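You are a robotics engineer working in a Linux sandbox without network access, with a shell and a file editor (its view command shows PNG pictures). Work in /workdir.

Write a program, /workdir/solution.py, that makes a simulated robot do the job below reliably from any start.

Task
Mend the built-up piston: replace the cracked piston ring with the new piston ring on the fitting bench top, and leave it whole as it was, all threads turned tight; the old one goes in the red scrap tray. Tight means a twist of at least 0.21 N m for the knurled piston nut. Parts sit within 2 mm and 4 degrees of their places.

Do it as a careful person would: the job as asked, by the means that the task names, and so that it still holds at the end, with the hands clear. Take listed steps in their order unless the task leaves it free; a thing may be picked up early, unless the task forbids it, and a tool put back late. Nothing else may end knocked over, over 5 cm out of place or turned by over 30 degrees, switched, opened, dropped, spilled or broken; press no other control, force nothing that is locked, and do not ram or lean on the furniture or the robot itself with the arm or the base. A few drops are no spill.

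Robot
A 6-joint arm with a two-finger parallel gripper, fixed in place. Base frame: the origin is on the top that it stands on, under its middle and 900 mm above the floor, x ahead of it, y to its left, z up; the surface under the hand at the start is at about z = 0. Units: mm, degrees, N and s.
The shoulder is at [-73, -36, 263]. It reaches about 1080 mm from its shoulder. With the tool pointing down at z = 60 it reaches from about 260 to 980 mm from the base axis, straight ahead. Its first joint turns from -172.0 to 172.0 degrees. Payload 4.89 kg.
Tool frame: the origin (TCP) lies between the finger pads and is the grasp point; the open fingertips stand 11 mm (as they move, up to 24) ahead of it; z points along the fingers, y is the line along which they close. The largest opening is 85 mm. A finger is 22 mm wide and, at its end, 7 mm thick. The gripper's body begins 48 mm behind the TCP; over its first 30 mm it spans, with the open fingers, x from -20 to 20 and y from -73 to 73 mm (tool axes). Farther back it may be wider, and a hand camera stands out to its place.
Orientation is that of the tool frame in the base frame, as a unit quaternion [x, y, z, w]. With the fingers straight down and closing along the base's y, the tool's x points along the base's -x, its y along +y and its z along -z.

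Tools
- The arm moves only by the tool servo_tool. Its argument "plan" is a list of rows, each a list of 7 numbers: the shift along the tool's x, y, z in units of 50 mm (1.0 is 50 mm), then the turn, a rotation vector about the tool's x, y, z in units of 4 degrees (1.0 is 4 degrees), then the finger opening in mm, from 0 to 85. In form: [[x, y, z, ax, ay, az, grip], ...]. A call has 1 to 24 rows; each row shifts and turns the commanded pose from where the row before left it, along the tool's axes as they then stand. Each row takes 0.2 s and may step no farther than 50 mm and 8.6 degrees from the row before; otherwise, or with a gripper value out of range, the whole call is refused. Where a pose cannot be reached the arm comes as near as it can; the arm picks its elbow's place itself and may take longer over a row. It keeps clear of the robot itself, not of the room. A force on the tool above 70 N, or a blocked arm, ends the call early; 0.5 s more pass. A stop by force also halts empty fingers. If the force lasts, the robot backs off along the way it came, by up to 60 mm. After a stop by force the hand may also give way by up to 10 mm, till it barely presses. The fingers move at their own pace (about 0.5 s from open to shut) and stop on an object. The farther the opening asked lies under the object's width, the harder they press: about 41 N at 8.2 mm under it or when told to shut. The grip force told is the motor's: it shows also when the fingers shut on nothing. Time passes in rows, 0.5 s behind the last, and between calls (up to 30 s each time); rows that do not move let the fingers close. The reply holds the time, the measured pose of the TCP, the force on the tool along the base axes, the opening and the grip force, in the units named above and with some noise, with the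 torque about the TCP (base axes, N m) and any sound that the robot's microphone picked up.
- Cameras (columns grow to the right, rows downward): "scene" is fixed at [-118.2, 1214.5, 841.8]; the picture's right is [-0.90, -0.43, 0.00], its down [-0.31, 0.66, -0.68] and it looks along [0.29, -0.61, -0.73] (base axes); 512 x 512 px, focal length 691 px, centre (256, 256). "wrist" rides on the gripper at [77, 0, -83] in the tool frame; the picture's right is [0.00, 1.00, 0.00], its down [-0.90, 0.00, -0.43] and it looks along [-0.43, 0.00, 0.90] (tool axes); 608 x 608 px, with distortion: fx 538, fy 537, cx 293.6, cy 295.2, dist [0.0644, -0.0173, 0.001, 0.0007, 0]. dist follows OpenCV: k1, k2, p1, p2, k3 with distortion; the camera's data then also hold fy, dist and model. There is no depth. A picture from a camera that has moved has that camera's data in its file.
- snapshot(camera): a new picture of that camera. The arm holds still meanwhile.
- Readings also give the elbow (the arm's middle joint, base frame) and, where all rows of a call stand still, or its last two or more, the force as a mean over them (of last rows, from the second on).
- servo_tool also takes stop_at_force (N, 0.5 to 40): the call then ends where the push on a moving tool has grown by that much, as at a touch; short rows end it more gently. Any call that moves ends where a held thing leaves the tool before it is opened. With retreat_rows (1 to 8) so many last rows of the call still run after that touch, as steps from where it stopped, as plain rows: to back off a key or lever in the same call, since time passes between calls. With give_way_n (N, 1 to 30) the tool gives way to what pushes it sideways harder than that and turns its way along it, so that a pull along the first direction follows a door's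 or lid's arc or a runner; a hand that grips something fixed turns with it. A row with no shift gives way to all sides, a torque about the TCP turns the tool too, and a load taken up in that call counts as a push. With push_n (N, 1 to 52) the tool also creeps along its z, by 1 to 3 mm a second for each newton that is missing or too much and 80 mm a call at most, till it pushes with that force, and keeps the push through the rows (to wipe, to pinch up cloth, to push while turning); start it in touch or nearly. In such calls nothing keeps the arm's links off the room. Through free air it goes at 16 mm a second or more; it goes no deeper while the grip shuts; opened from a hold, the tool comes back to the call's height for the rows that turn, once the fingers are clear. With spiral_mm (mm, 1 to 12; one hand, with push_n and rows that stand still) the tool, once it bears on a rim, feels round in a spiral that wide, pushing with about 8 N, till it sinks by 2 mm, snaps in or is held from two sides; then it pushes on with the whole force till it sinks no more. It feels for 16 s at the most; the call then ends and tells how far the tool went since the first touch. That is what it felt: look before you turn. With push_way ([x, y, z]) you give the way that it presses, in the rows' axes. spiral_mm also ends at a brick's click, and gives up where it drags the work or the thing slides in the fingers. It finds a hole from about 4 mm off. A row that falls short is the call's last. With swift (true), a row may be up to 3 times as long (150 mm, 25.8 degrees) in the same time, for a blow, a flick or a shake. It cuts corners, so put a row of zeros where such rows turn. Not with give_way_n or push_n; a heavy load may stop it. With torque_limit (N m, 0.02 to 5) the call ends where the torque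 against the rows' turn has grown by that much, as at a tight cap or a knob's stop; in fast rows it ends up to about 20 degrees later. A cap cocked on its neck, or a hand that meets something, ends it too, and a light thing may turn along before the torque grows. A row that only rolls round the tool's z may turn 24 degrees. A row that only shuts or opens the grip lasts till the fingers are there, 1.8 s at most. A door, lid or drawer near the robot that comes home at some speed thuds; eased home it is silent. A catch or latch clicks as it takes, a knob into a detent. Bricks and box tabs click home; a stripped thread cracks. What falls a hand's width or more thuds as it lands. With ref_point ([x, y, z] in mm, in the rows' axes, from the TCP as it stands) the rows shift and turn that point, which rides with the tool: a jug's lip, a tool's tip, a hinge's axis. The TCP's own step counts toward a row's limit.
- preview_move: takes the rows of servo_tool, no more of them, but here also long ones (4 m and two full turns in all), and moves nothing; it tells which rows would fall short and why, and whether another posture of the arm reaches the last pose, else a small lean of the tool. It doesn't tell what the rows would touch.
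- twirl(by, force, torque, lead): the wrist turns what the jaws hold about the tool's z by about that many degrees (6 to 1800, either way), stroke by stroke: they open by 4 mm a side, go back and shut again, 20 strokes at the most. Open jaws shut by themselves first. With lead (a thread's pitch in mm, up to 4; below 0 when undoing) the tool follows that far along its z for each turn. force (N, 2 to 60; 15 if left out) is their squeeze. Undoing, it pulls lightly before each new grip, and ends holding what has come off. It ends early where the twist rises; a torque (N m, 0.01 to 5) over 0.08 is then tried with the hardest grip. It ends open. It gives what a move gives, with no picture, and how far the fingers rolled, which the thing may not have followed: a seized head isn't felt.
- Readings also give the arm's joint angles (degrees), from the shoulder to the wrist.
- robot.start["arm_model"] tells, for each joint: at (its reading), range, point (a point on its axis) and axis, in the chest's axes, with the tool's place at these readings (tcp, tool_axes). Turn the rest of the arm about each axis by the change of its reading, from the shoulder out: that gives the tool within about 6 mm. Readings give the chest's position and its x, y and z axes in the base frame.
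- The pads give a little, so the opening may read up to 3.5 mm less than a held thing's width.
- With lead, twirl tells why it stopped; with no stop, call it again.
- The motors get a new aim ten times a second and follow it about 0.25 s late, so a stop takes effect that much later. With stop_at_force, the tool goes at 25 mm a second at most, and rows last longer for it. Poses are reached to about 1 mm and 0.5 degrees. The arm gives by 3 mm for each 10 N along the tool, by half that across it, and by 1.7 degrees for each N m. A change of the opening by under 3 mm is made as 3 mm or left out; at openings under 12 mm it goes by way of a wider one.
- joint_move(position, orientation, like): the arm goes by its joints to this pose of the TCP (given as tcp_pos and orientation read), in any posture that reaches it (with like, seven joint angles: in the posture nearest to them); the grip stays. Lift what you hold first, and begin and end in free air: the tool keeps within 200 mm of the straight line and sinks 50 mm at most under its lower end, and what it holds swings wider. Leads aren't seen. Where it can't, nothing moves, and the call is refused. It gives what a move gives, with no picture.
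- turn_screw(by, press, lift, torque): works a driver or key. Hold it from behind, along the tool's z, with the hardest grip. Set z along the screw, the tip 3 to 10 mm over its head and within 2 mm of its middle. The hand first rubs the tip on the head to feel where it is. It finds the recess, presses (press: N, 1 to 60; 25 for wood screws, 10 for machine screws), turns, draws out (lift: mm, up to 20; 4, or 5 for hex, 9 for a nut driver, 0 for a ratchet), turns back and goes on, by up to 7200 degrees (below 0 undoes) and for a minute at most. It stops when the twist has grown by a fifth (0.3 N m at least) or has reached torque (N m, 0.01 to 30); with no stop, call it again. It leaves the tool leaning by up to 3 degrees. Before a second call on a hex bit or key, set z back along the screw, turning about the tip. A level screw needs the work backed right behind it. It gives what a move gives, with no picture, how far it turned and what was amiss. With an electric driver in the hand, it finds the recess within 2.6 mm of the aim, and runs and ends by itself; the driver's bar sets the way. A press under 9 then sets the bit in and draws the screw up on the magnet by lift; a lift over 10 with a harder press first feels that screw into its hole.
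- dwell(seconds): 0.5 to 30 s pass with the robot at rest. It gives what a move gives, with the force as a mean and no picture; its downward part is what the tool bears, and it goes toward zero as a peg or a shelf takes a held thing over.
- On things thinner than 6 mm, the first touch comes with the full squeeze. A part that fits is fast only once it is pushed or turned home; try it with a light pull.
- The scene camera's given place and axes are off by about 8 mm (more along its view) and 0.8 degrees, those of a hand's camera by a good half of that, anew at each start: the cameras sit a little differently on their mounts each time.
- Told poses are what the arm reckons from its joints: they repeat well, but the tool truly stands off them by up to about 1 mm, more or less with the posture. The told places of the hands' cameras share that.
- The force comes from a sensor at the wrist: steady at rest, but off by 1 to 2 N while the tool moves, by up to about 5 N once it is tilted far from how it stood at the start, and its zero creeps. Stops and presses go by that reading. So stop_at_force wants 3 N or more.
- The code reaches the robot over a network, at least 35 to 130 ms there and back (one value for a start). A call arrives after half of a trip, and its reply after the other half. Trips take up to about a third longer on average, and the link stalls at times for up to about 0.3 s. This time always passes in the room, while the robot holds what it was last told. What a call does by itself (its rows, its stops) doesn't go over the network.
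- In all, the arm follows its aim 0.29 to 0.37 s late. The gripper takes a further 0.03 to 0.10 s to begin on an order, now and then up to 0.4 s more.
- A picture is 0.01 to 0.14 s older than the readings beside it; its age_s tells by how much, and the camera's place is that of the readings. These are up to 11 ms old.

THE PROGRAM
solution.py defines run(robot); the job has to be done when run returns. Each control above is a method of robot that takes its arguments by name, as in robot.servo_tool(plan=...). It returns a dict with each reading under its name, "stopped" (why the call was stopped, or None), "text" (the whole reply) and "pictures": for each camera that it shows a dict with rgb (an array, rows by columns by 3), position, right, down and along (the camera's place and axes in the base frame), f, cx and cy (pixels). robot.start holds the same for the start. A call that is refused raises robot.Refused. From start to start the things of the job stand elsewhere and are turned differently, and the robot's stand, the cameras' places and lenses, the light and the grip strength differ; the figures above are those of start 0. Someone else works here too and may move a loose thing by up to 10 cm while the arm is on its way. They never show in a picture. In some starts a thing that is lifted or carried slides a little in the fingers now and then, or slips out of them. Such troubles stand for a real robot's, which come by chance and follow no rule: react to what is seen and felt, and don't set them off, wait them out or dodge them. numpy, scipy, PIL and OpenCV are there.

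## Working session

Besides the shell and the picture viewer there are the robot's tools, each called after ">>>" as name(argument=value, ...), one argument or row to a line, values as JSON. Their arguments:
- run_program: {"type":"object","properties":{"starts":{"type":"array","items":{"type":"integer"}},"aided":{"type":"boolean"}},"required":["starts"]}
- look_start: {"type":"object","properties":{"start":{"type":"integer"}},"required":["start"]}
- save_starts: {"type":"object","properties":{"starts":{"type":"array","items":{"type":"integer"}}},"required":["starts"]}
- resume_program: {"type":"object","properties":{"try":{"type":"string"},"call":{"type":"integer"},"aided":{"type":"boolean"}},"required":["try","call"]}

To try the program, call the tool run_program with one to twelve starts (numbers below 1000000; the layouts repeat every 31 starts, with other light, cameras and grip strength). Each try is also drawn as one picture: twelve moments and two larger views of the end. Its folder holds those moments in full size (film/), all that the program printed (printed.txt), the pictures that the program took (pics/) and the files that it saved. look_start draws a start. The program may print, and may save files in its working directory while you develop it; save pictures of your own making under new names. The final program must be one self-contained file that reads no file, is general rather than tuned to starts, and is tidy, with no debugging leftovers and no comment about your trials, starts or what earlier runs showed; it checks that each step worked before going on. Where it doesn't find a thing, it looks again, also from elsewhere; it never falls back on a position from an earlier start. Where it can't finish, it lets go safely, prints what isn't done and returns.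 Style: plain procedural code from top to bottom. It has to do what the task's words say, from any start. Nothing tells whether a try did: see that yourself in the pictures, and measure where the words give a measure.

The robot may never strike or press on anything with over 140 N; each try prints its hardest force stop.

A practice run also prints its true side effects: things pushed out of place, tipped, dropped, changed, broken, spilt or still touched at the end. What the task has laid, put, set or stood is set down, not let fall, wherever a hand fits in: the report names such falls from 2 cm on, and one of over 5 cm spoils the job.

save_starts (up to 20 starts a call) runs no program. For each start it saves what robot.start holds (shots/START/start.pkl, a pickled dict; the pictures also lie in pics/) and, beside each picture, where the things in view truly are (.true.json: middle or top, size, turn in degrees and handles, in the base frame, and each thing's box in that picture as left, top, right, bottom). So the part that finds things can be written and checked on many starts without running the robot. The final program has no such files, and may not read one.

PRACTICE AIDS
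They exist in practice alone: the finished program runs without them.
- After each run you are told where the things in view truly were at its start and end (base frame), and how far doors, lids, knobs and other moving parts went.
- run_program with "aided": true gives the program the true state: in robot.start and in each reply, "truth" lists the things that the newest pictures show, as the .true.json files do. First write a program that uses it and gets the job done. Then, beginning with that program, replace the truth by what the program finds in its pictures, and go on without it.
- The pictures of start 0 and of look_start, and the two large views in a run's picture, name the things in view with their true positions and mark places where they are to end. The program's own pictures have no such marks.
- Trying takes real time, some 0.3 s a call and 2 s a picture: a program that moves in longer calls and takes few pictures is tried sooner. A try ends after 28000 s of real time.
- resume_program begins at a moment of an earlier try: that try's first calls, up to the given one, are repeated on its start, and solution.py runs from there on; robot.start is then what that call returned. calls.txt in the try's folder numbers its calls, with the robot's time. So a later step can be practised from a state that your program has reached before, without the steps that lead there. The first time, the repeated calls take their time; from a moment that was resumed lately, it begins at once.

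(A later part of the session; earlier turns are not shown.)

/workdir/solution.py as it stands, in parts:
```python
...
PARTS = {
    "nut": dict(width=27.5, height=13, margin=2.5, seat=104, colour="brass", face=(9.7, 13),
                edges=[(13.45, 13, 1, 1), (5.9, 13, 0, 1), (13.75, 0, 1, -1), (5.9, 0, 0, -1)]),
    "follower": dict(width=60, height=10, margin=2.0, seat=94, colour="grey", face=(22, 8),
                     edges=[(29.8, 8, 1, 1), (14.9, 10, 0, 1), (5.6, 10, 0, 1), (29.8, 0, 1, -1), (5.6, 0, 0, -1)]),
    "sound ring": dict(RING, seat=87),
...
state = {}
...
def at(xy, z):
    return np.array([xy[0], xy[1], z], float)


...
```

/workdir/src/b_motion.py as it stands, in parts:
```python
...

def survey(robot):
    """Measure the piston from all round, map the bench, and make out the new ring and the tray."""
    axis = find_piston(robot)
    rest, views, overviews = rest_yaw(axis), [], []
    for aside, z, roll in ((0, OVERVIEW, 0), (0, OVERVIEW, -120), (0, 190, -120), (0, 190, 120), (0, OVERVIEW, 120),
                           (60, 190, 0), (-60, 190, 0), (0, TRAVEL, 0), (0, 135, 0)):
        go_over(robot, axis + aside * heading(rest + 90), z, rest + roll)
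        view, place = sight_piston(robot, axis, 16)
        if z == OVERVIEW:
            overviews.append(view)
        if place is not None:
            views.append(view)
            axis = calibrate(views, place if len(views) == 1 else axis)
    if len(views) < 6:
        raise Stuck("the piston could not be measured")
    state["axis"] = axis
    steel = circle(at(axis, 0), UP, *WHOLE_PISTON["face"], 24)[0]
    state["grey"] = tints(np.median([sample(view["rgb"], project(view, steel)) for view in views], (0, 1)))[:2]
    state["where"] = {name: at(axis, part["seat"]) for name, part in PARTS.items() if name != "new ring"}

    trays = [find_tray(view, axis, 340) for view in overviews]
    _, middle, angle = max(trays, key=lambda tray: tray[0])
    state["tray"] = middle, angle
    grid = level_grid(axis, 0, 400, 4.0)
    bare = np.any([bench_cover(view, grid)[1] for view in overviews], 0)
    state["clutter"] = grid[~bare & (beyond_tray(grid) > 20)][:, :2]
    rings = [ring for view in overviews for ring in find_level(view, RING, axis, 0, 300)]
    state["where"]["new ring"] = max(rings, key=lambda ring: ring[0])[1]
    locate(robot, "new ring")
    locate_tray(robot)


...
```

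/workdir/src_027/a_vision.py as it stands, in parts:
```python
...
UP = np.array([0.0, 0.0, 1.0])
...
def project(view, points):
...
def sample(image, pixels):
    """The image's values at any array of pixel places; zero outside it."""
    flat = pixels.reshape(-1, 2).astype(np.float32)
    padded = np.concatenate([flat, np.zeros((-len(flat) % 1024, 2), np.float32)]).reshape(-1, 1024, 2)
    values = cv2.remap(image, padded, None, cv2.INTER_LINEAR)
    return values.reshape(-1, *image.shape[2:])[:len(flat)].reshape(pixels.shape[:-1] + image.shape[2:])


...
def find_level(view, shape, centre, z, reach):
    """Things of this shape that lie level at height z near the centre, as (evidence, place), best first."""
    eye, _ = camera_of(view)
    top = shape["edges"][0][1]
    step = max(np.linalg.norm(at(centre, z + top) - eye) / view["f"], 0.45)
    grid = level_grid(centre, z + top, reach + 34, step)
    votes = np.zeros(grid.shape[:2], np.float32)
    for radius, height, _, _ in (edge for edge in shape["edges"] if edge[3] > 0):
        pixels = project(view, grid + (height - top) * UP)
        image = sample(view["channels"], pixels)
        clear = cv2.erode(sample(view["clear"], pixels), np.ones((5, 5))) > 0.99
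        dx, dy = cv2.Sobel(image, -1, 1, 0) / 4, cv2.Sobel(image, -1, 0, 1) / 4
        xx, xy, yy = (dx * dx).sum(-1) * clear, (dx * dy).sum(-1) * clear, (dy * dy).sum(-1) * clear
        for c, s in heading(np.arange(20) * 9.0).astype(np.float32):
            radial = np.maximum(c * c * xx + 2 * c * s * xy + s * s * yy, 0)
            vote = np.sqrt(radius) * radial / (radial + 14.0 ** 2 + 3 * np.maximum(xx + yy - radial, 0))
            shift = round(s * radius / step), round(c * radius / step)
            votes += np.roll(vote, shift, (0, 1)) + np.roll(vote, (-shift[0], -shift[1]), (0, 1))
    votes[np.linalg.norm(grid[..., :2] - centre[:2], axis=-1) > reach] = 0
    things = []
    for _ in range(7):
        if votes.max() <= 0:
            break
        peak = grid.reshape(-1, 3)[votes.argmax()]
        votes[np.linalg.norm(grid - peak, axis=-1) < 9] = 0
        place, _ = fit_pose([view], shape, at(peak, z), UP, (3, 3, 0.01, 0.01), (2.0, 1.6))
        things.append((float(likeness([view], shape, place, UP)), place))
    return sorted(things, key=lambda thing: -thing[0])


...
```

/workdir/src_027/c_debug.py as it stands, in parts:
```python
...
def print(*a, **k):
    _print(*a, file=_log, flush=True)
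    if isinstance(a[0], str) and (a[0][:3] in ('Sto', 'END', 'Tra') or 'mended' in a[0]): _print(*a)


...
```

```bash
cd /workdir && ls -la runs/027_start1081/pics runs/027_start1081/film; head -40 runs/027_start1047/calls.txt; ls -la --time-style=full-iso runs/027_start1047/pics | head -30; cat off.py; dmesg 2>/dev/null | tail
```

```text
runs/027_start1081/film:
total 2548
drwxr-xr-x 2 agent agent   4096 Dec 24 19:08 .
drwxr-xr-x 4 agent agent   4096 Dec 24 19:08 ..
-rw-r--r-- 1 agent agent 235674 Jan  1  1970 00_0s.png
-rw-r--r-- 1 agent agent 210094 Jan  1  1970 01_6s.png
-rw-r--r-- 1 agent agent 210355 Jan  1  1970 02_18s.png
-rw-r--r-- 1 agent agent 210355 Jan  1  1970 03_18s.png
-rw-r--r-- 1 agent agent 211718 Jan  1  1970 04_32s.png
-rw-r--r-- 1 agent agent 210203 Jan  1  1970 05_39s.png
-rw-r--r-- 1 agent agent 212024 Jan  1  1970 06_48s.png
-rw-r--r-- 1 agent agent 211950 Jan  1  1970 07_54s.png
-rw-r--r-- 1 agent agent 212338 Jan  1  1970 08_61s.png
-rw-r--r-- 1 agent agent 212338 Jan  1  1970 09_61s.png
-rw-r--r-- 1 agent agent 212627 Jan  1  1970 10_70s.png
-rw-r--r-- 1 agent agent 230162 Jan  1  1970 11_70s.png

runs/027_start1081/pics:
total 6236
drwxr-xr-x 2 agent agent   4096 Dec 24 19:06 .
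drwxr-xr-x 4 agent agent   4096 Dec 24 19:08 ..
-rw-r--r-- 1 agent agent    194 Jan  1  1970 000_scene.json
-rw-r--r-- 1 agent agent 465539 Jan  1  1970 000_scene.png
-rw-r--r-- 1 agent agent    268 Jan  1  1970 000_wrist.json
-rw-r--r-- 1 agent agent 503341 Jan  1  1970 000_wrist.png
-rw-r--r-- 1 agent agent    272 Jan  1  1970 004_wrist.json
-rw-r--r-- 1 agent agent 540138 Jan  1  1970 004_wrist.png
-rw-r--r-- 1 agent agent    269 Jan  1  1970 006_wrist.json
-rw-r--r-- 1 agent agent 538786 Jan  1  1970 006_wrist.png
-rw-r--r-- 1 agent agent    271 Jan  1  1970 009_wrist.json
-rw-r--r-- 1 agent agent 532808 Jan  1  1970 009_wrist.png
-rw-r--r-- 1 agent agent    272 Jan  1  1970 011_wrist.json
-rw-r--r-- 1 agent agent 530829 Jan  1  1970 011_wrist.png
-rw-r--r-- 1 agent agent    276 Jan  1  1970 015_wrist.json
-rw-r--r-- 1 agent agent 528193 Jan  1  1970 015_wrist.png
-rw-r--r-- 1 agent agent    275 Jan  1  1970 018_wrist.json
-rw-r--r-- 1 agent agent 535275 Jan  1  1970 018_wrist.png
-rw-r--r-- 1 agent agent    271 Jan  1  1970 021_wrist.json
-rw-r--r-- 1 agent agent 533126 Jan  1  1970 021_wrist.png
-rw-r--r-- 1 agent agent    272 Jan  1  1970 024_wrist.json
-rw-r--r-- 1 agent agent 533940 Jan  1  1970 024_wrist.png
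-rw-r--r-- 1 agent agent    272 Jan  1  1970 027_wrist.json
-rw-r--r-- 1 agent agent 533898 Jan  1  1970 027_wrist.png
-rw-r--r-- 1 agent agent    271 Jan  1  1970 030_wrist.json
-rw-r--r-- 1 agent agent 530794 Jan  1  1970 030_wrist.png
1 2.5 s servo_tool
2 4.0 s servo_tool
3 4.1 s snapshot
4 8.4 s servo_tool
5 8.5 s snapshot
6 15.1 s servo_tool
7 15.2 s snapshot
8 19.8 s servo_tool
9 19.9 s snapshot
10 29.1 s servo_tool
11 31.0 s servo_tool
12 31.1 s snapshot
13 37.2 s servo_tool
14 37.2 s snapshot
15 44.7 s servo_tool
16 44.8 s snapshot
17 50.9 s servo_tool
18 51.0 s snapshot
19 57.8 s servo_tool
20 57.9 s snapshot
21 66.7 s servo_tool
22 66.8 s snapshot
23 85.3 s servo_tool
24 86.8 s servo_tool
25 86.9 s snapshot
26 90.6 s servo_tool
27 90.7 s snapshot
28 92.7 s servo_tool
29 92.8 s snapshot
30 95.5 s servo_tool
31 97.0 s servo_tool
32 98.3 s servo_tool
33 98.4 s snapshot
34 100.0 s servo_tool
35 167.6 s twirl
36 168.7 s servo_tool
37 168.8 s snapshot
38 171.0 s servo_tool
39 232.7 s twirl
40 233.8 s servo_tool
total 26244
drwxr-xr-x 2 agent agent   4096 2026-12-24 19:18:13.258580759 +0000 .
drwxr-xr-x 4 agent agent   4096 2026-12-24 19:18:32.545188380 +0000 ..
-rw-r--r-- 1 agent agent    195 1970-01-01 00:00:00.000000000 +0000 000_scene.json
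-rw-r--r-- 1 agent agent 425702 1970-01-01 00:00:00.000000000 +0000 000_scene.png
-rw-r--r-- 1 agent agent    265 1970-01-01 00:00:00.000000000 +0000 000_wrist.json
-rw-r--r-- 1 agent agent 474272 1970-01-01 00:00:00.000000000 +0000 000_wrist.png
-rw-r--r-- 1 agent agent    274 1970-01-01 00:00:00.000000000 +0000 003_wrist.json
-rw-r--r-- 1 agent agent 501922 1970-01-01 00:00:00.000000000 +0000 003_wrist.png
-rw-r--r-- 1 agent agent    274 1970-01-01 00:00:00.000000000 +0000 006_wrist.json
-rw-r--r-- 1 agent agent 504513 1970-01-01 00:00:00.000000000 +0000 006_wrist.png
-rw-r--r-- 1 agent agent    276 1970-01-01 00:00:00.000000000 +0000 009_wrist.json
-rw-r--r-- 1 agent agent 487812 1970-01-01 00:00:00.000000000 +0000 009_wrist.png
-rw-r--r-- 1 agent agent    277 1970-01-01 00:00:00.000000000 +0000 011_wrist.json
-rw-r--r-- 1 agent agent 476248 1970-01-01 00:00:00.000000000 +0000 011_wrist.png
-rw-r--r-- 1 agent agent    275 1970-01-01 00:00:00.000000000 +0000 015_wrist.json
-rw-r--r-- 1 agent agent 475008 1970-01-01 00:00:00.000000000 +0000 015_wrist.png
-rw-r--r-- 1 agent agent    276 1970-01-01 00:00:00.000000000 +0000 018_wrist.json
-rw-r--r-- 1 agent agent 479287 1970-01-01 00:00:00.000000000 +0000 018_wrist.png
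-rw-r--r-- 1 agent agent    272 1970-01-01 00:00:00.000000000 +0000 021_wrist.json
-rw-r--r-- 1 agent agent 494708 1970-01-01 00:00:00.000000000 +0000 021_wrist.png
-rw-r--r-- 1 agent agent    273 1970-01-01 00:00:00.000000000 +0000 024_wrist.json
-rw-r--r-- 1 agent agent 489928 1970-01-01 00:00:00.000000000 +0000 024_wrist.png
-rw-r--r-- 1 agent agent    274 1970-01-01 00:00:00.000000000 +0000 027_wrist.json
-rw-r--r-- 1 agent agent 487792 1970-01-01 00:00:00.000000000 +0000 027_wrist.png
-rw-r--r-- 1 agent agent    272 1970-01-01 00:00:00.000000000 +0000 030_wrist.json
-rw-r--r-- 1 agent agent 485565 1970-01-01 00:00:00.000000000 +0000 030_wrist.png
-rw-r--r-- 1 agent agent    274 1970-01-01 00:00:00.000000000 +0000 034_wrist.json
-rw-r--r-- 1 agent agent 480973 1970-01-01 00:00:00.000000000 +0000 034_wrist.png
-rw-r--r-- 1 agent agent    273 1970-01-01 00:00:00.000000000 +0000 037_wrist.json
import pickle,glob,json,os,sys,time
exec(open('/workdir/src/a_vision.py').read()+open('/workdir/src/b_motion.py').read())
np.set_printoptions(precision=2,suppress=True,linewidth=220)
def rundir(r): return glob.glob('/workdir/runs/%03d_*'%r)[0]
class R:
    def __init__(s,pic): s.pic=pic
    def snapshot(s,camera): return dict(pictures=dict(wrist=s.pic))
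def load(r,n,keep=()):
    d=rundir(r); s=pickle.load(open(f'{d}/s{n:03d}.pkl','rb'))
    fs=sorted(f for f in glob.glob(d+'/pics/*.png'))
    fs=[f for f in fs if not os.path.basename(f).startswith('000_')]
    fs.sort(key=lambda f:int(os.path.basename(f).split('_')[0]))
    pic=dict(s['pic'],rgb=cv2.imread(fs[n])[...,::-1].copy())
    old={k:state[k] for k in keep if k in state}
    state.clear(); state.update(s['state']); state.update(old)
    if os.path.exists(d+'/clutter.npy'): state['clutter']=np.load(d+'/clutter.npy')
    if 'grey' not in state: state['grey']=grey_of(d,fs)
    v=look(R(pic)); v['truth']=s['truth']; v['tag']=f'{r}/{n}'
    return v
def npics(r): return len(glob.glob(rundir(r)+'/s[0-9]*.pkl'))
def crop(v,centre,half,size=600,fits=(),gamma=1.0,mask=False):
    c=project(v,np.array(centre,float)); k=size/(2*half)
    M=np.array([[k,0,size/2-k*c[0]],[0,k,size/2-k*c[1]]])
    rgb=255*(v['rgb']/255)**gamma
    if mask: rgb=rgb*(0.5+0.5*v['clear'][...,None])+(1-v['clear'][...,None])*[0,60,0]
    im=cv2.warpAffine(rgb.astype(np.uint8)[...,::-1].copy(),M,(size,size),flags=cv2.INTER_CUBIC)
    for shape,place,normal in fits:
        for rr,h,wl,fc in shape['edges']:
            P,o=circle(place,normal,rr,h,60); f=facing(v,P,o,normal,wl,fc); u=project(v,P); ok=visible(v,P,u)[f]; u=u[f]
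            for p,o in zip(u@M[:,:2].T+M[:,2],ok): cv2.circle(im,tuple((p*16).round().astype(int)),16,(0,255,0) if o else (255,0,255),-1,cv2.LINE_AA,4)
    cv2.putText(im,v['tag'],(3,16),0,.6,(0,255,255),2)
    return im
def sheet(ims,cols,out='/workdir/v/a.png'):
    ims=list(ims)
    while len(ims)%cols: ims.append(ims[0]*0)
    cv2.imwrite(out,np.vstack([np.hstack(ims[i:i+cols]) for i in range(0,len(ims),cols)]))
def use(tag):
    global rundir
    rundir=lambda r:'/workdir/runs/'+tag
TRUE={'knurled piston nut':'nut','piston follower':'follower','bronze spacer ring':'spacer','cracked piston ring':'cracked ring','piston ring':'ring'}
def things(v): return [(TRUE[t['name']],np.array(t['centre']),t['foot_top_z'],t['tilt']) for t in v['truth'] or [] if t['name'] in TRUE]
KEY={'nut':'nut','follower':'follower','spacer':'spacer','cracked ring':'cracked ring','sound ring':'ring','new ring':'ring'}
def is_scene(n): return not pickle.load(open(f'{rundir(0)}/s{n:03d}.pkl','rb'))

_G={}
def grey_of(d,fs):
    if d not in _G:
        keep=dict(state); st=pickle.load(open(f'{d}/s010.pkl','rb'))['state']; state.update(st); c=[]
        for k in range(1,9):
            s=pickle.load(open(f'{d}/s{k:03d}.pkl','rb')); v=dict(s['pic'],on_hand=True)
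            c.append(sample(cv2.imread(fs[k])[...,::-1].astype(np.float32),project(v,circle(at(st['axis'],0),UP,22,102,24)[0])))
        _G[d]=tints(np.median(c,(0,1)))[:2]; state.clear(); state.update(keep)
    return _G[d]
```

View /workdir/runs/027_start1081/film.png

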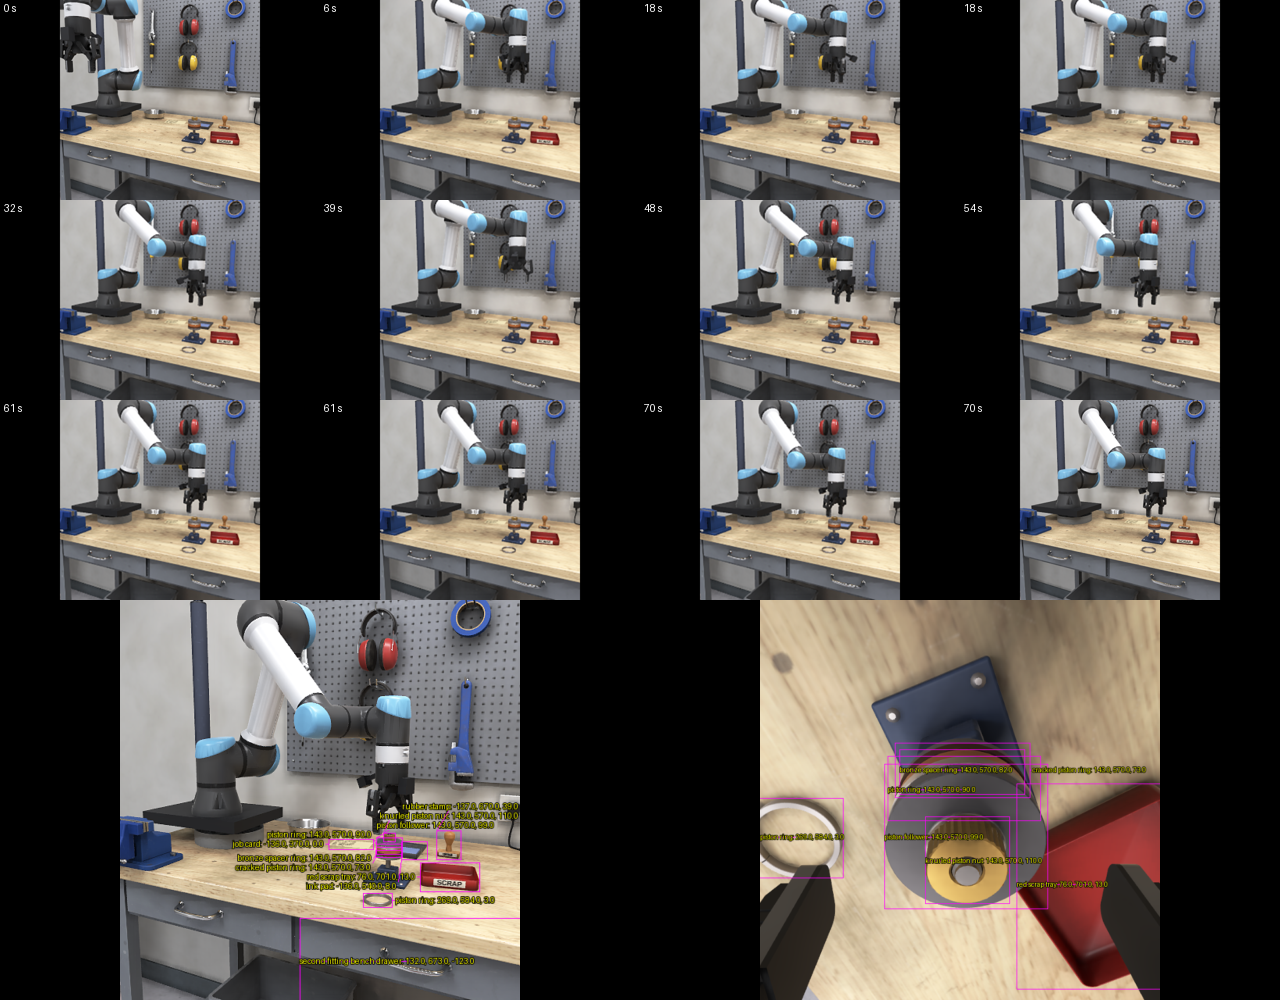

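```bash
cd /workdir && cat build.sh && cp solution.py /tmp/sol_027.py && python3 - <<'EOF'
p='src/a_vision.py'
s=open(p).read()
old="""        pixels = project(view, grid + (height - top) * UP)
        image = sample(view["channels"], pixels)
"""
new="""        pixels = np.concatenate([project(view, strip + (height - top) * UP).astype(np.float32)
                                 for strip in np.array_split(grid, 16)])
        image = sample(view["channels"], pixels)
"""
assert old in s
s=s.replace(old,new)
old="""    votes[np.linalg.norm(grid[..., :2] - centre[:2], axis=-1) > reach] = 0
"""
new="""    x, y = grid[:1, :, 0], grid[:, :1, 1]
    votes[np.hypot(x - centre[0], y - centre[1]) > reach] = 0
"""
assert old in s
s=s.replace(old,new)
old="""        votes[np.linalg.norm(grid - peak, axis=-1) < 9] = 0
"""
new="""        votes[np.hypot(x - peak[0], y - peak[1]) < 9] = 0
"""
assert old in s
s=s.replace(old,new)
open(p,'w').write(s)
EOF
./build.sh final; diff /tmp/sol_027.py solution.py; timeout 300 python3 replay.py runs/027_start1081 | awk 'NR<4||NR>28'
```

```text
#!/bin/sh
cd /workdir
if [ "$1" = final ]; then cat src/a_vision.py src/b_motion.py > solution.py
elif [ "$1" = fault ]; then cat src/a_vision.py src/b_motion.py src/c_debug.py src/d_fault.py > solution.py; echo "$2" >> solution.py
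else cat src/a_vision.py src/b_motion.py src/c_debug.py > solution.py; fi
python3 -m py_compile solution.py && wc -l solution.py
1192 solution.py
304c304,305
<         pixels = project(view, grid + (height - top) * UP)
---
>         pixels = np.concatenate([project(view, strip + (height - top) * UP).astype(np.float32)
>                                  for strip in np.array_split(grid, 16)])
314c315,316
<     votes[np.linalg.norm(grid[..., :2] - centre[:2], axis=-1) > reach] = 0
---
>     x, y = grid[:1, :, 0], grid[:, :1, 1]
>     votes[np.hypot(x - centre[0], y - centre[1]) > reach] = 0
320c322
<         votes[np.linalg.norm(grid - peak, axis=-1) < 9] = 0
---
>         votes[np.hypot(x - peak[0], y - peak[1]) < 9] = 0
base 98.79296875
piston_guesses    0.22s  peak 168 MB
find_level        2.57s  peak 199 MB
find_level        1.67s  peak 204 MB
search_pose       0.70s  peak 213 MB
calibrate         6.50s  peak 213 MB
find_tray         0.30s  peak 222 MB
find_tray         0.30s  peak 226 MB
find_tray         0.29s  peak 230 MB
bench_cover       0.03s  peak 231 MB
bench_cover       0.03s  peak 231 MB
bench_cover       0.03s  peak 231 MB
find_level        2.57s  peak 336 MB
find_level        2.57s  peak 344 MB
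find_level        2.79s  peak 359 MB
[143.10249098 570.11909821] (array([ 75.10249098, 704.11909821]), np.float64(99.0)) [ 2.68390758e+02  5.84004047e+02 -1.01725830e-04] [-4.994731    0.40850914  6.61079389  0.36035655  0.26963362  0.38320284] 20320
```

```bash
cd /workdir && python3 - <<'EOF'
p='src/b_motion.py'
s=open(p).read()
old='''def survey(robot):
    """Measure the piston from all round, map the bench, and make out the new ring and the tray."""
'''
new='''def measure_piston(robot):
    """Measure the piston from all round; returns the views taken from high up."""
'''
assert old in s
s=s.replace(old,new)
old='''    state["where"] = {name: at(axis, part["seat"]) for name, part in PARTS.items() if name != "new ring"}

    trays ='''
new='''    state["where"] = {name: at(axis, part["seat"]) for name, part in PARTS.items() if name != "new ring"}
    return overviews


def survey(robot):
    """Measure the piston, map the bench, and make out the new ring and the tray."""
    overviews = measure_piston(robot)
    axis = state["axis"]
    trays ='''
assert old in s
s=s.replace(old,new)
open(p,'w').write(s)
EOF
./build.sh final; diff /tmp/sol_027.py solution.py; timeout 300 python3 replay.py runs/027_start1081 | tail -5; python3 -m pyflakes solution.py 2>&1 | head; awk 'length>120' solution.py | wc -l; md5sum solution.py; python3 -c "
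for s in (2003,2041,2079,2117,2155,2193,2231,2269,2307,2345): print(s, s%31)"
```

```text
1198 solution.py
304c304,305
<         pixels = project(view, grid + (height - top) * UP)
---
>         pixels = np.concatenate([project(view, strip + (height - top) * UP).astype(np.float32)
>                                  for strip in np.array_split(grid, 16)])
314c315,316
<     votes[np.linalg.norm(grid[..., :2] - centre[:2], axis=-1) > reach] = 0
---
>     x, y = grid[:1, :, 0], grid[:, :1, 1]
>     votes[np.hypot(x - centre[0], y - centre[1]) > reach] = 0
320c322
<         votes[np.linalg.norm(grid - peak, axis=-1) < 9] = 0
---
>         votes[np.hypot(x - peak[0], y - peak[1]) < 9] = 0
582,583c584,585
< def survey(robot):
<     """Measure the piston from all round, map the bench, and make out the new ring and the tray."""
---
> def measure_piston(robot):
>     """Measure the piston from all round; returns the views taken from high up."""
600a603,604
>     return overviews
> 
601a606,609
> def survey(robot):
>     """Measure the piston, map the bench, and make out the new ring and the tray."""
>     overviews = measure_piston(robot)
>     axis = state["axis"]
bench_cover       0.03s  peak 215 MB
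find_level        2.49s  peak 292 MB
find_level        2.45s  peak 293 MB
find_level        2.62s  peak 293 MB
[143.10249098 570.11909821] (array([ 75.10249098, 704.11909821]), np.float64(99.0)) [ 2.68390758e+02  5.84004047e+02 -1.01725830e-04] [-4.994731    0.40850914  6.61079389  0.36035655  0.26963362  0.38320284] 20320
python3.13: No module named pyflakes
0
f1c9a6b4e651fc29fc4a1b15013b842c  solution.py
2003 19
2041 26
2079 2
2117 9
2155 16
2193 23
2231 30
2269 6
2307 13
2345 20
```

>>> run_program(
  starts=[2015,2047,2080,2112,2145,2177,2210,2242,2275,2321],
)

```text
start 2015: the program ran to its end; ended at 878 s after 268 calls; force stops 0; side effects: none; picture: runs/028_start2015/film.png
truly, at the start (base frame, mm): piston ring middle [36.0, 708.0, 4.0], turned 40.0 degrees; bronze spacer ring middle [144.0, 670.0, 82.0], turned 90.0 degrees; piston ring middle [144.0, 670.0, 90.0], turned 90.0 degrees; piston follower middle [144.0, 670.0, 99.0], turned 90.0 degrees; knurled piston nut middle [144.0, 670.0, 110.0], turned 90.0 degrees; cracked piston ring middle [144.0, 670.0, 74.0], turned 90.0 degrees; scrap tray top [204.0, 914.0, 4.0], turned 115.0 degrees
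truly, at the end (base frame, mm): piston ring middle [144.0, 670.0, 73.0], turned 110.0 degrees; bronze spacer ring middle [144.0, 670.0, 82.0], turned 89.0 degrees; piston ring middle [144.0, 669.0, 90.0], turned 89.0 degrees; piston follower middle [144.0, 670.0, 99.0], turned 88.0 degrees; knurled piston nut middle [144.0, 670.0, 110.0], turned 55.0 degrees; cracked piston ring middle [203.0, 917.0, 8.0], turned 75.0 degrees; scrap tray top [204.0, 914.0, 4.0], turned 115.0 degrees; red scrap tray middle [204.0, 914.0, 13.0], turned 115.0 degrees; ink pad middle [-136.0, 640.0, 8.0], turned 90.0 degrees; rubber stamp middle [-136.0, 770.0, 39.0], turned 90.0 degrees; second fitting bench drawer middle [132.0, 773.0, -122.0], slid to 0.0 (shut 0.0, open 445.0); job card middle [-136.0, 470.0, 0.0], turned 96.0 degrees
truly, parts that move: second fitting bench drawer slides from 0 (shut) to 445 (open) mm: 0 at the start, 0 to 0 on the way, 0 at the end; left fitting bench drawer slides from 0 (shut) to 445 (open) mm: 0 at the start, 0 to 0 on the way, 0 at the end
The piston is mended; its nut bore a twist of 0.37 N m.

start 2047: the program ran to its end; ended at 827 s after 257 calls; force stops 0; side effects: none; picture: runs/028_start2047/film.png
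truly, at the start (base frame, mm): piston ring middle [74.0, 366.0, 4.0], turned 53.0 degrees; bronze spacer ring middle [94.0, 570.0, 82.0], turned 90.0 degrees; piston ring middle [94.0, 570.0, 90.0], turned 90.0 degrees; piston follower middle [94.0, 570.0, 99.0], turned 90.0 degrees; knurled piston nut middle [94.0, 570.0, 110.0], turned 90.0 degrees; cracked piston ring middle [94.0, 570.0, 74.0], turned 90.0 degrees
truly, at the end (base frame, mm): piston ring middle [94.0, 570.0, 73.0], turned 52.0 degrees; bronze spacer ring middle [94.0, 571.0, 82.0], turned 88.0 degrees; piston ring middle [94.0, 570.0, 90.0], turned 89.0 degrees; piston follower middle [94.0, 570.0, 99.0], turned 88.0 degrees; knurled piston nut middle [94.0, 570.0, 110.0], turned 56.0 degrees; cracked piston ring middle [155.0, 785.0, 8.0], turned 66.0 degrees; scrap tray top [154.0, 784.0, 4.0], turned 106.0 degrees; red scrap tray middle [154.0, 784.0, 13.0], turned 106.0 degrees; ink pad middle [-186.0, 540.0, 8.0], turned 90.0 degrees; rubber stamp middle [-186.0, 670.0, 39.0], turned 90.0 degrees; second fitting bench drawer middle [82.0, 673.0, -122.0], slid to 0.0 (shut 0.0, open 445.0); job card middle [-186.0, 370.0, 0.0], turned 96.0 degrees
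truly, parts that move: second fitting bench drawer slides from 0 (shut) to 445 (open) mm: 0 at the start, 0 to 0 on the way, 0 at the end; left fitting bench drawer slides from 0 (shut) to 445 (open) mm: 0 at the start, 0 to 0 on the way, 0 at the end
The piston is mended; its nut bore a twist of 0.37 N m.

start 2080: the program ran to its end; ended at 858 s after 308 calls; force stops 0; side effects: none; picture: runs/028_start2080/film.png
truly, at the start (base frame, mm): piston ring middle [645.0, -238.0, 4.0], turned -15.0 degrees; bronze spacer ring middle [620.0, -144.0, 82.0], turned 0.0 degrees; piston ring middle [620.0, -144.0, 90.0], turned 0.0 degrees; piston follower middle [620.0, -144.0, 99.0], turned 0.0 degrees; knurled piston nut middle [620.0, -144.0, 110.0], turned 0.0 degrees; cracked piston ring middle [620.0, -144.0, 74.0], turned 0.0 degrees; scrap tray top [802.0, -249.0, 4.0], turned 8.0 degrees; ear defenders middle [440.0, 296.0, 418.0], turned -180.0 degrees; pipe wrench middle [720.0, 303.0, 341.0], turned -71.0 degrees; job card middle [420.0, 136.0, 0.0], turned 6.0 degrees; ear defenders middle [440.0, 296.0, 645.0], turned 180.0 degrees; ink pad middle [590.0, 136.0, 8.0], turned 0.0 degrees; flat screwdriver middle [161.0, 308.0, 404.0], turned 52.0 degrees; rubber stamp middle [720.0, 136.0, 39.0], turned 0.0 degrees; steel parts dish middle [250.0, 176.0, 21.0], turned 0.0 degrees
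truly, at the end (base frame, mm): piston ring middle [620.0, -144.0, 73.0], turned -146.0 degrees; bronze spacer ring middle [620.0, -144.0, 82.0], turned -11.0 degrees; piston ring middle [620.0, -145.0, 90.0], turned -2.0 degrees; piston follower middle [620.0, -145.0, 99.0], turned -4.0 degrees; knurled piston nut middle [620.0, -144.0, 110.0], turned -19.0 degrees; cracked piston ring middle [803.0, -251.0, 8.0], turned -16.0 degrees; scrap tray top [802.0, -249.0, 4.0], turned 8.0 degrees; red scrap tray middle [802.0, -249.0, 13.0], turned 8.0 degrees; ink pad middle [590.0, 136.0, 8.0], turned 0.0 degrees; rubber stamp middle [720.0, 136.0, 39.0], turned 0.0 degrees; second fitting bench drawer middle [723.0, -132.0, -122.0], slid to 0.0 (shut 0.0, open 445.0); job card middle [420.0, 136.0, 0.0], turned 6.0 degrees
truly, parts that move: second fitting bench drawer slides from 0 (shut) to 445 (open) mm: 0 at the start, 0 to 0 on the way, 0 at the end; left fitting bench drawer slides from 0 (shut) to 445 (open) mm: 0 at the start, 0 to 0 on the way, 0 at the end
The piston is mended; its nut bore a twist of 0.33 N m.

start 2112: the program ran to its end; ended at 831 s after 293 calls; force stops 0; side effects: none; picture: runs/028_start2112/film.png
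truly, at the start (base frame, mm): piston ring middle [257.0, 612.0, 4.0], turned 107.0 degrees; bronze spacer ring middle [144.0, 621.0, 82.0], turned 90.0 degrees; piston ring middle [144.0, 621.0, 90.0], turned 90.0 degrees; piston follower middle [144.0, 621.0, 99.0], turned 90.0 degrees; knurled piston nut middle [144.0, 621.0, 110.0], turned 90.0 degrees; cracked piston ring middle [144.0, 621.0, 73.0], turned 90.0 degrees; scrap tray top [227.0, 767.0, 4.0], turned 82.0 degrees; ear defenders middle [-296.0, 441.0, 418.0], turned -90.0 degrees; job card middle [-136.0, 421.0, 0.0], turned 96.0 degrees; ear defenders middle [-296.0, 441.0, 645.0], turned -90.0 degrees; ink pad middle [-136.0, 591.0, 8.0], turned 90.0 degrees; flat screwdriver middle [-308.0, 162.0, 404.0], turned 142.0 degrees
truly, at the end (base frame, mm): piston ring middle [145.0, 620.0, 73.0], turned 124.0 degrees; bronze spacer ring middle [144.0, 620.0, 82.0], turned 87.0 degrees; piston ring middle [144.0, 620.0, 90.0], turned 85.0 degrees; piston follower middle [144.0, 620.0, 99.0], turned 84.0 degrees; knurled piston nut middle [144.0, 621.0, 110.0], turned -118.0 degrees; cracked piston ring middle [226.0, 766.0, 8.0], turned 40.0 degrees; scrap tray top [227.0, 767.0, 4.0], turned 82.0 degrees; red scrap tray middle [227.0, 767.0, 13.0], turned 82.0 degrees; ink pad middle [-136.0, 591.0, 8.0], turned 90.0 degrees; rubber stamp middle [-136.0, 721.0, 39.0], turned 90.0 degrees; second fitting bench drawer middle [133.0, 724.0, -123.0], slid to 0.0 (shut 0.0, open 445.0); job card middle [-136.0, 421.0, 0.0], turned 96.0 degrees
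truly, parts that move: second fitting bench drawer slides from 0 (shut) to 445 (open) mm: 0 at the start, 0 to 0 on the way, 0 at the end; left fitting bench drawer slides from 0 (shut) to 445 (open) mm: 0 at the start, 0 to 0 on the way, 0 at the end
The piston is mended; its nut bore a twist of 0.32 N m.

start 2145: the program ran to its end; ended at 843 s after 288 calls; force stops 0; side effects: none; picture: runs/028_start2145/film.png
truly, at the start (base frame, mm): piston ring middle [429.0, 266.0, 4.0], turned 160.0 degrees; bronze spacer ring middle [574.0, 302.0, 82.0], turned 45.0 degrees; piston ring middle [574.0, 302.0, 91.0], turned 45.0 degrees; piston follower middle [574.0, 302.0, 99.0], turned 45.0 degrees; knurled piston nut middle [574.0, 302.0, 110.0], turned 45.0 degrees; cracked piston ring middle [574.0, 302.0, 74.0], turned 45.0 degrees; vice jaw middle [259.0, -288.0, 70.0], slid to 0.0 (shut 0.0, open 80.0); vice screw bar middle [312.0, -341.0, 46.0], turned to 0.0 degrees (shut 0.0, open 200.0)
truly, at the end (base frame, mm): piston ring middle [574.0, 302.0, 74.0], turned 158.0 degrees; bronze spacer ring middle [574.0, 302.0, 82.0], turned 43.0 degrees; piston ring middle [574.0, 302.0, 90.0], turned 42.0 degrees; piston follower middle [574.0, 302.0, 99.0], turned 41.0 degrees; knurled piston nut middle [574.0, 302.0, 110.0], turned 24.0 degrees; cracked piston ring middle [736.0, 497.0, 8.0], turned 39.0 degrees; red scrap tray middle [736.0, 495.0, 13.0], turned 68.0 degrees; ink pad middle [355.0, 479.0, 8.0], turned 45.0 degrees; rubber stamp middle [447.0, 571.0, 39.0], turned 45.0 degrees; second fitting bench drawer middle [639.0, 383.0, -122.0], slid to 0.0 (shut 0.0, open 445.0); job card middle [235.0, 359.0,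 0.0], turned 51.0 degrees
truly, parts that move: vice jaw slides from 0 (shut) to 80 (open) mm: 0 at the start, 0 to 0 on the way, 0 at the end; vice screw bar turns from 0 (shut) to 200 (open) degrees: 0 at the start, 0 to 0 on the way, 0 at the end; second fitting bench drawer slides from 0 (shut) to 445 (open) mm: 0 at the start, 0 to 0 on the way, 0 at the end; left fitting bench drawer slides from 0 (shut) to 445 (open) mm: 0 at the start, 0 to 0 on the way, 0 at the end; third fitting bench drawer slides from 0 (shut) to 445 (open) mm: 0 at the start, 0 to 0 on the way, 0 at the end
The piston is mended; its nut bore a twist of 0.35 N m.

start 2177: the program ran to its end; ended at 840 s after 289 calls; force stops 0; side effects: none; picture: runs/028_start2177/film.png
truly, at the start (base frame, mm): piston ring middle [205.0, 408.0, 4.0], turned 177.0 degrees; bronze spacer ring middle [94.0, 570.0, 82.0], turned 90.0 degrees; piston ring middle [94.0, 570.0, 90.0], turned 90.0 degrees; piston follower middle [94.0, 570.0, 99.0], turned 90.0 degrees; knurled piston nut middle [94.0, 570.0, 110.0], turned 90.0 degrees; cracked piston ring middle [94.0, 570.0, 74.0], turned 90.0 degrees; scrap tray top [157.0, 736.0, 4.0], turned 96.0 degrees; ear defenders middle [-346.0, 390.0, 418.0], turned -90.0 degrees; pipe wrench middle [-353.0, 670.0, 341.0], turned 19.0 degrees; ink pad middle [-186.0, 540.0, 8.0], turned 90.0 degrees; job card middle [-186.0, 370.0, 0.0], turned 96.0 degrees; flat screwdriver middle [-358.0, 111.0, 404.0], turned 142.0 degrees; rubber stamp middle [-186.0, 670.0, 39.0], turned 90.0 degrees; steel parts dish middle [-226.0, 200.0, 21.0], turned 90.0 degrees
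truly, at the end (base frame, mm): piston ring middle [93.0, 570.0, 73.0], turned -164.0 degrees; bronze spacer ring middle [94.0, 570.0, 82.0], turned 87.0 degrees; piston ring middle [94.0, 570.0, 90.0], turned 85.0 degrees; piston follower middle [94.0, 570.0, 99.0], turned 84.0 degrees; knurled piston nut middle [94.0, 570.0, 110.0], turned 64.0 degrees; cracked piston ring middle [158.0, 737.0, 8.0], turned 57.0 degrees; scrap tray top [157.0, 736.0, 4.0], turned 96.0 degrees; red scrap tray middle [157.0, 736.0, 13.0], turned 96.0 degrees; ink pad middle [-186.0, 540.0, 8.0], turned 90.0 degrees; rubber stamp middle [-186.0, 670.0, 39.0], turned 90.0 degrees; second fitting bench drawer middle [82.0, 673.0, -122.0], slid to 0.0 (shut 0.0, open 445.0); job card middle [-186.0, 370.0, 0.0], turned 96.0 degrees
truly, parts that move: second fitting bench drawer slides from 0 (shut) to 445 (open) mm: 0 at the start, 0 to 0 on the way, 0 at the end; left fitting bench drawer slides from 0 (shut) to 445 (open) mm: 0 at the start, 0 to 0 on the way, 0 at the end
The piston is mended; its nut bore a twist of 0.33 N m.

start 2210: the program ran to its end; ended at 846 s after 287 calls; force stops 0; side effects: none; picture: runs/028_start2210/film.png
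truly, at the start (base frame, mm): piston ring middle [244.0, 554.0, 3.0], turned 179.0 degrees; bronze spacer ring middle [144.0, 570.0, 82.0], turned 90.0 degrees; piston ring middle [144.0, 570.0, 90.0], turned 90.0 degrees; piston follower middle [144.0, 570.0, 99.0], turned 90.0 degrees; knurled piston nut middle [144.0, 570.0, 110.0], turned 90.0 degrees; cracked piston ring middle [144.0, 570.0, 73.0], turned 90.0 degrees; scrap tray top [100.0, 793.0, 4.0], turned 83.0 degrees; pipe wrench middle [-303.0, 670.0, 341.0], turned 19.0 degrees; ink pad middle [-136.0, 540.0, 8.0], turned 90.0 degrees; rubber stamp middle [-136.0, 670.0, 39.0], turned 90.0 degrees; ear defenders middle [-296.0, 390.0, 418.0], turned -90.0 degrees; red scrap tray middle [100.0, 793.0, 13.0], turned 83.0 degrees; job card middle [-136.0, 370.0, 0.0], turned 96.0 degrees
truly, at the end (base frame, mm): piston ring middle [144.0, 569.0, 73.0], turned 82.0 degrees; bronze spacer ring middle [144.0, 570.0, 82.0], turned 88.0 degrees; piston ring middle [144.0, 570.0, 90.0], turned 87.0 degrees; piston follower middle [143.0, 570.0, 99.0], turned 85.0 degrees; knurled piston nut middle [144.0, 570.0, 110.0], turned 71.0 degrees; cracked piston ring middle [100.0, 792.0, 7.0], turned 51.0 degrees; scrap tray top [100.0, 793.0, 4.0], turned 83.0 degrees; red scrap tray middle [100.0, 793.0, 13.0], turned 83.0 degrees; ink pad middle [-136.0, 540.0, 8.0], turned 90.0 degrees; rubber stamp middle [-136.0, 670.0, 39.0], turned 90.0 degrees; second fitting bench drawer middle [132.0, 673.0, -123.0], slid to 0.0 (shut 0.0, open 445.0); job card middle [-136.0, 370.0, 0.0], turned 96.0 degrees
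truly, parts that move: second fitting bench drawer slides from 0 (shut) to 445 (open) mm: 0 at the start, 0 to 0 on the way, 0 at the end; bench lamp switch slides from 0 (shut) to 2 (open) mm: -0 at the start, -0 to -0 on the way, -0 at the end; left fitting bench drawer slides from 0 (shut) to 445 (open) mm: 0 at the start, 0 to 0 on the way, 0 at the end
The piston is mended; its nut bore a twist of 0.34 N m.

start 2242: the program ran to its end; ended at 968 s after 330 calls; force stops 0; side effects: none; picture: runs/028_start2242/film.png
truly, at the start (base frame, mm): piston ring middle [197.0, 676.0, 4.0], turned 1.0 degrees; bronze spacer ring middle [94.0, 720.0, 82.0], turned 90.0 degrees; piston ring middle [94.0, 720.0, 90.0], turned 90.0 degrees; piston follower middle [94.0, 720.0, 99.0], turned 90.0 degrees; knurled piston nut middle [94.0, 720.0, 110.0], turned 90.0 degrees; cracked piston ring middle [94.0, 720.0, 74.0], turned 90.0 degrees; scrap tray top [-2.0, 890.0, 4.0], turned 97.0 degrees; vice jaw middle [289.0, 80.0, 70.0], slid to 0.0 (shut 0.0, open 80.0); vice screw bar middle [364.0, 80.0, 46.0], turned to 0.0 degrees (shut 0.0, open 200.0)
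truly, at the end (base frame, mm): piston ring middle [94.0, 720.0, 73.0], turned -62.0 degrees; bronze spacer ring middle [93.0, 720.0, 82.0], turned 89.0 degrees; piston ring middle [94.0, 720.0, 90.0], turned 88.0 degrees; piston follower middle [94.0, 720.0, 99.0], turned 86.0 degrees; knurled piston nut middle [94.0, 720.0, 110.0], turned 88.0 degrees; cracked piston ring middle [-3.0, 890.0, 8.0], turned 139.0 degrees; scrap tray top [-2.0, 890.0, 4.0], turned 97.0 degrees; red scrap tray middle [-2.0, 890.0, 13.0], turned 97.0 degrees; ink pad middle [-186.0, 690.0, 8.0], turned 90.0 degrees; rubber stamp middle [-186.0, 820.0, 39.0], turned 90.0 degrees; second fitting bench drawer middle [82.0, 823.0, -122.0], slid to 0.0 (shut 0.0, open 445.0); job card middle [-186.0, 520.0, 0.0], turned 96.0 degrees
truly, parts that move: vice jaw slides from 0 (shut) to 80 (open) mm: 0 at the start, 0 to 0 on the way, 0 at the end; vice screw bar turns from 0 (shut) to 200 (open) degrees: 0 at the start, 0 to 0 on the way, 0 at the end; second fitting bench drawer slides from 0 (shut) to 445 (open) mm: 0 at the start, 0 to 0 on the way, 0 at the end; left fitting bench drawer slides from 0 (shut) to 445 (open) mm: 0 at the start, 0 to 0 on the way, 0 at the end
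The cracked ring slipped out of the fingers; looking for it.
The piston is mended; its nut bore a twist of 0.46 N m.

start 2275: the program ran to its end; ended at 127 s after 35 calls; force stops 0; side effects: none; picture: runs/028_start2275/film.png
truly, at the start (base frame, mm): piston ring middle [6.0, 714.0, 4.0], turned 148.0 degrees; bronze spacer ring middle [94.0, 670.0, 82.0], turned 90.0 degrees; piston ring middle [94.0, 670.0, 90.0], turned 90.0 degrees; piston follower middle [94.0, 670.0, 99.0], turned 90.0 degrees; knurled piston nut middle [94.0, 670.0, 110.0], turned 90.0 degrees; cracked piston ring middle [94.0, 670.0, 74.0], turned 90.0 degrees; scrap tray top [148.0, 858.0, 4.0], turned 96.0 degrees; job card middle [-186.0, 470.0, 0.0], turned 96.0 degrees; ink pad middle [-186.0, 640.0, 8.0], turned 90.0 degrees
truly, at the end (base frame, mm): piston ring middle [6.0, 714.0, 4.0], turned 148.0 degrees; bronze spacer ring middle [94.0, 670.0, 82.0], turned 90.0 degrees; piston ring middle [94.0, 670.0, 90.0], turned 90.0 degrees; piston follower middle [94.0, 670.0, 99.0], turned 90.0 degrees; knurled piston nut middle [94.0, 670.0, 110.0], turned 90.0 degrees; cracked piston ring middle [94.0, 670.0, 74.0], turned 90.0 degrees; scrap tray top [148.0, 858.0, 4.0], turned 96.0 degrees; job card middle [-186.0, 470.0, 0.0], turned 96.0 degrees; pipe wrench middle [-353.0, 770.0, 341.0], turned 19.0 degrees; ink pad middle [-186.0, 640.0, 8.0], turned 90.0 degrees; steel parts dish middle [-226.0, 300.0, 21.0], turned 90.0 degrees; rubber stamp middle [-186.0, 770.0, 39.0], turned 90.0 degrees
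truly, parts that move: second fitting bench drawer slides from 0 (shut) to 445 (open) mm: 0 at the start, 0 to 0 on the way, 0 at the end
Stopped: the piston was not found. Not done: take off the nut; take off the follower; take off the sound ring; take off the spacer; scrap the cracked ring; fit the new ring; fit the spacer; fit the sound ring; fit the follower; fit and tighten the nut.

start 2321: the program ran to its end; ended at 843 s after 298 calls; force stops 0; side effects: none; picture: runs/028_start2321/film.png
truly, at the start (base frame, mm): piston ring middle [269.0, 584.0, 3.0], turned -78.0 degrees; bronze spacer ring middle [143.0, 570.0, 82.0], turned 90.0 degrees; piston ring middle [143.0, 570.0, 90.0], turned 90.0 degrees; piston follower middle [143.0, 570.0, 99.0], turned 90.0 degrees; knurled piston nut middle [143.0, 570.0, 110.0], turned 90.0 degrees; cracked piston ring middle [143.0, 570.0, 73.0], turned 90.0 degrees
truly, at the end (base frame, mm): piston ring middle [143.0, 570.0, 73.0], turned -78.0 degrees; bronze spacer ring middle [144.0, 570.0, 82.0], turned 87.0 degrees; piston ring middle [143.0, 569.0, 90.0], turned 86.0 degrees; piston follower middle [143.0, 569.0, 99.0], turned 85.0 degrees; knurled piston nut middle [143.0, 570.0, 110.0], turned 64.0 degrees; cracked piston ring middle [76.0, 701.0, 7.0], turned 68.0 degrees; scrap tray top [76.0, 701.0, 4.0], turned 101.0 degrees; red scrap tray middle [76.0, 701.0, 13.0], turned 101.0 degrees; ink pad middle [-136.0, 540.0, 8.0], turned 90.0 degrees; rubber stamp middle [-137.0, 670.0, 39.0], turned 90.0 degrees; second fitting bench drawer middle [132.0, 673.0, -123.0], slid to 0.0 (shut 0.0, open 445.0); job card middle [-136.0, 370.0, 0.0], turned 96.0 degrees
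truly, parts that move: second fitting bench drawer slides from 0 (shut) to 445 (open) mm: 0 at the start, 0 to 0 on the way, 0 at the end; left fitting bench drawer slides from 0 (shut) to 445 (open) mm: 0 at the start, 0 to 0 on the way, 0 at the end
The piston is mended; its nut bore a twist of 0.35 N m.
```

```bash
cd /workdir && mkdir -p src_028 && cp src/* solution.py src_028/; cat runs/028_start2275/calls.txt | tr '\n' ';'; ls runs/028_start2275/pics; python3 - <<'EOF'
import cv2,glob,numpy as np
fs=sorted(glob.glob('runs/028_start2275/pics/*.png'))
ims=[cv2.resize(cv2.imread(f),(400,400)) for f in fs]
for im,f in zip(ims,fs): cv2.putText(im,f.split('/')[-1],(3,16),0,.6,(0,255,255),2)
while len(ims)%4: ims.append(ims[0]*0)
cv2.imwrite('v/a.png',np.vstack([np.hstack(ims[i:i+4]) for i in range(0,len(ims),4)]))
EOF
```

```text
1 2.2 s servo_tool;2 4.8 s servo_tool;3 4.9 s snapshot;4 13.2 s servo_tool;5 14.0 s servo_tool;6 14.1 s snapshot;7 18.7 s snapshot;8 20.3 s servo_tool;9 21.1 s servo_tool;10 21.2 s snapshot;11 34.3 s servo_tool;12 35.6 s servo_tool;13 35.6 s snapshot;14 39.1 s snapshot;15 41.5 s servo_tool;16 42.7 s servo_tool;17 42.8 s snapshot;18 57.3 s servo_tool;19 58.6 s servo_tool;20 58.6 s snapshot;21 63.1 s snapshot;22 66.3 s servo_tool;23 68.5 s servo_tool;24 68.5 s snapshot;25 89.9 s servo_tool;26 91.7 s servo_tool;27 91.8 s snapshot;28 96.0 s snapshot;29 99.3 s servo_tool;30 101.2 s servo_tool;31 101.3 s snapshot;32 120.7 s servo_tool;33 120.7 s snapshot;34 125.7 s snapshot;35 126.7 s servo_tool;000_scene.json
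000_scene.png
000_wrist.json
000_wrist.png
003_wrist.json
003_wrist.png
007_wrist.json
007_wrist.png
008_scene.json
008_scene.png
011_wrist.json
011_wrist.png
015_wrist.json
015_wrist.png
016_scene.json
016_scene.png
019_wrist.json
019_wrist.png
023_wrist.json
023_wrist.png
024_scene.json
024_scene.png
028_wrist.json
028_wrist.png
032_wrist.json
032_wrist.png
033_scene.json
033_scene.png
037_wrist.json
037_wrist.png
040_wrist.json
040_wrist.png
041_scene.json
041_scene.png
```

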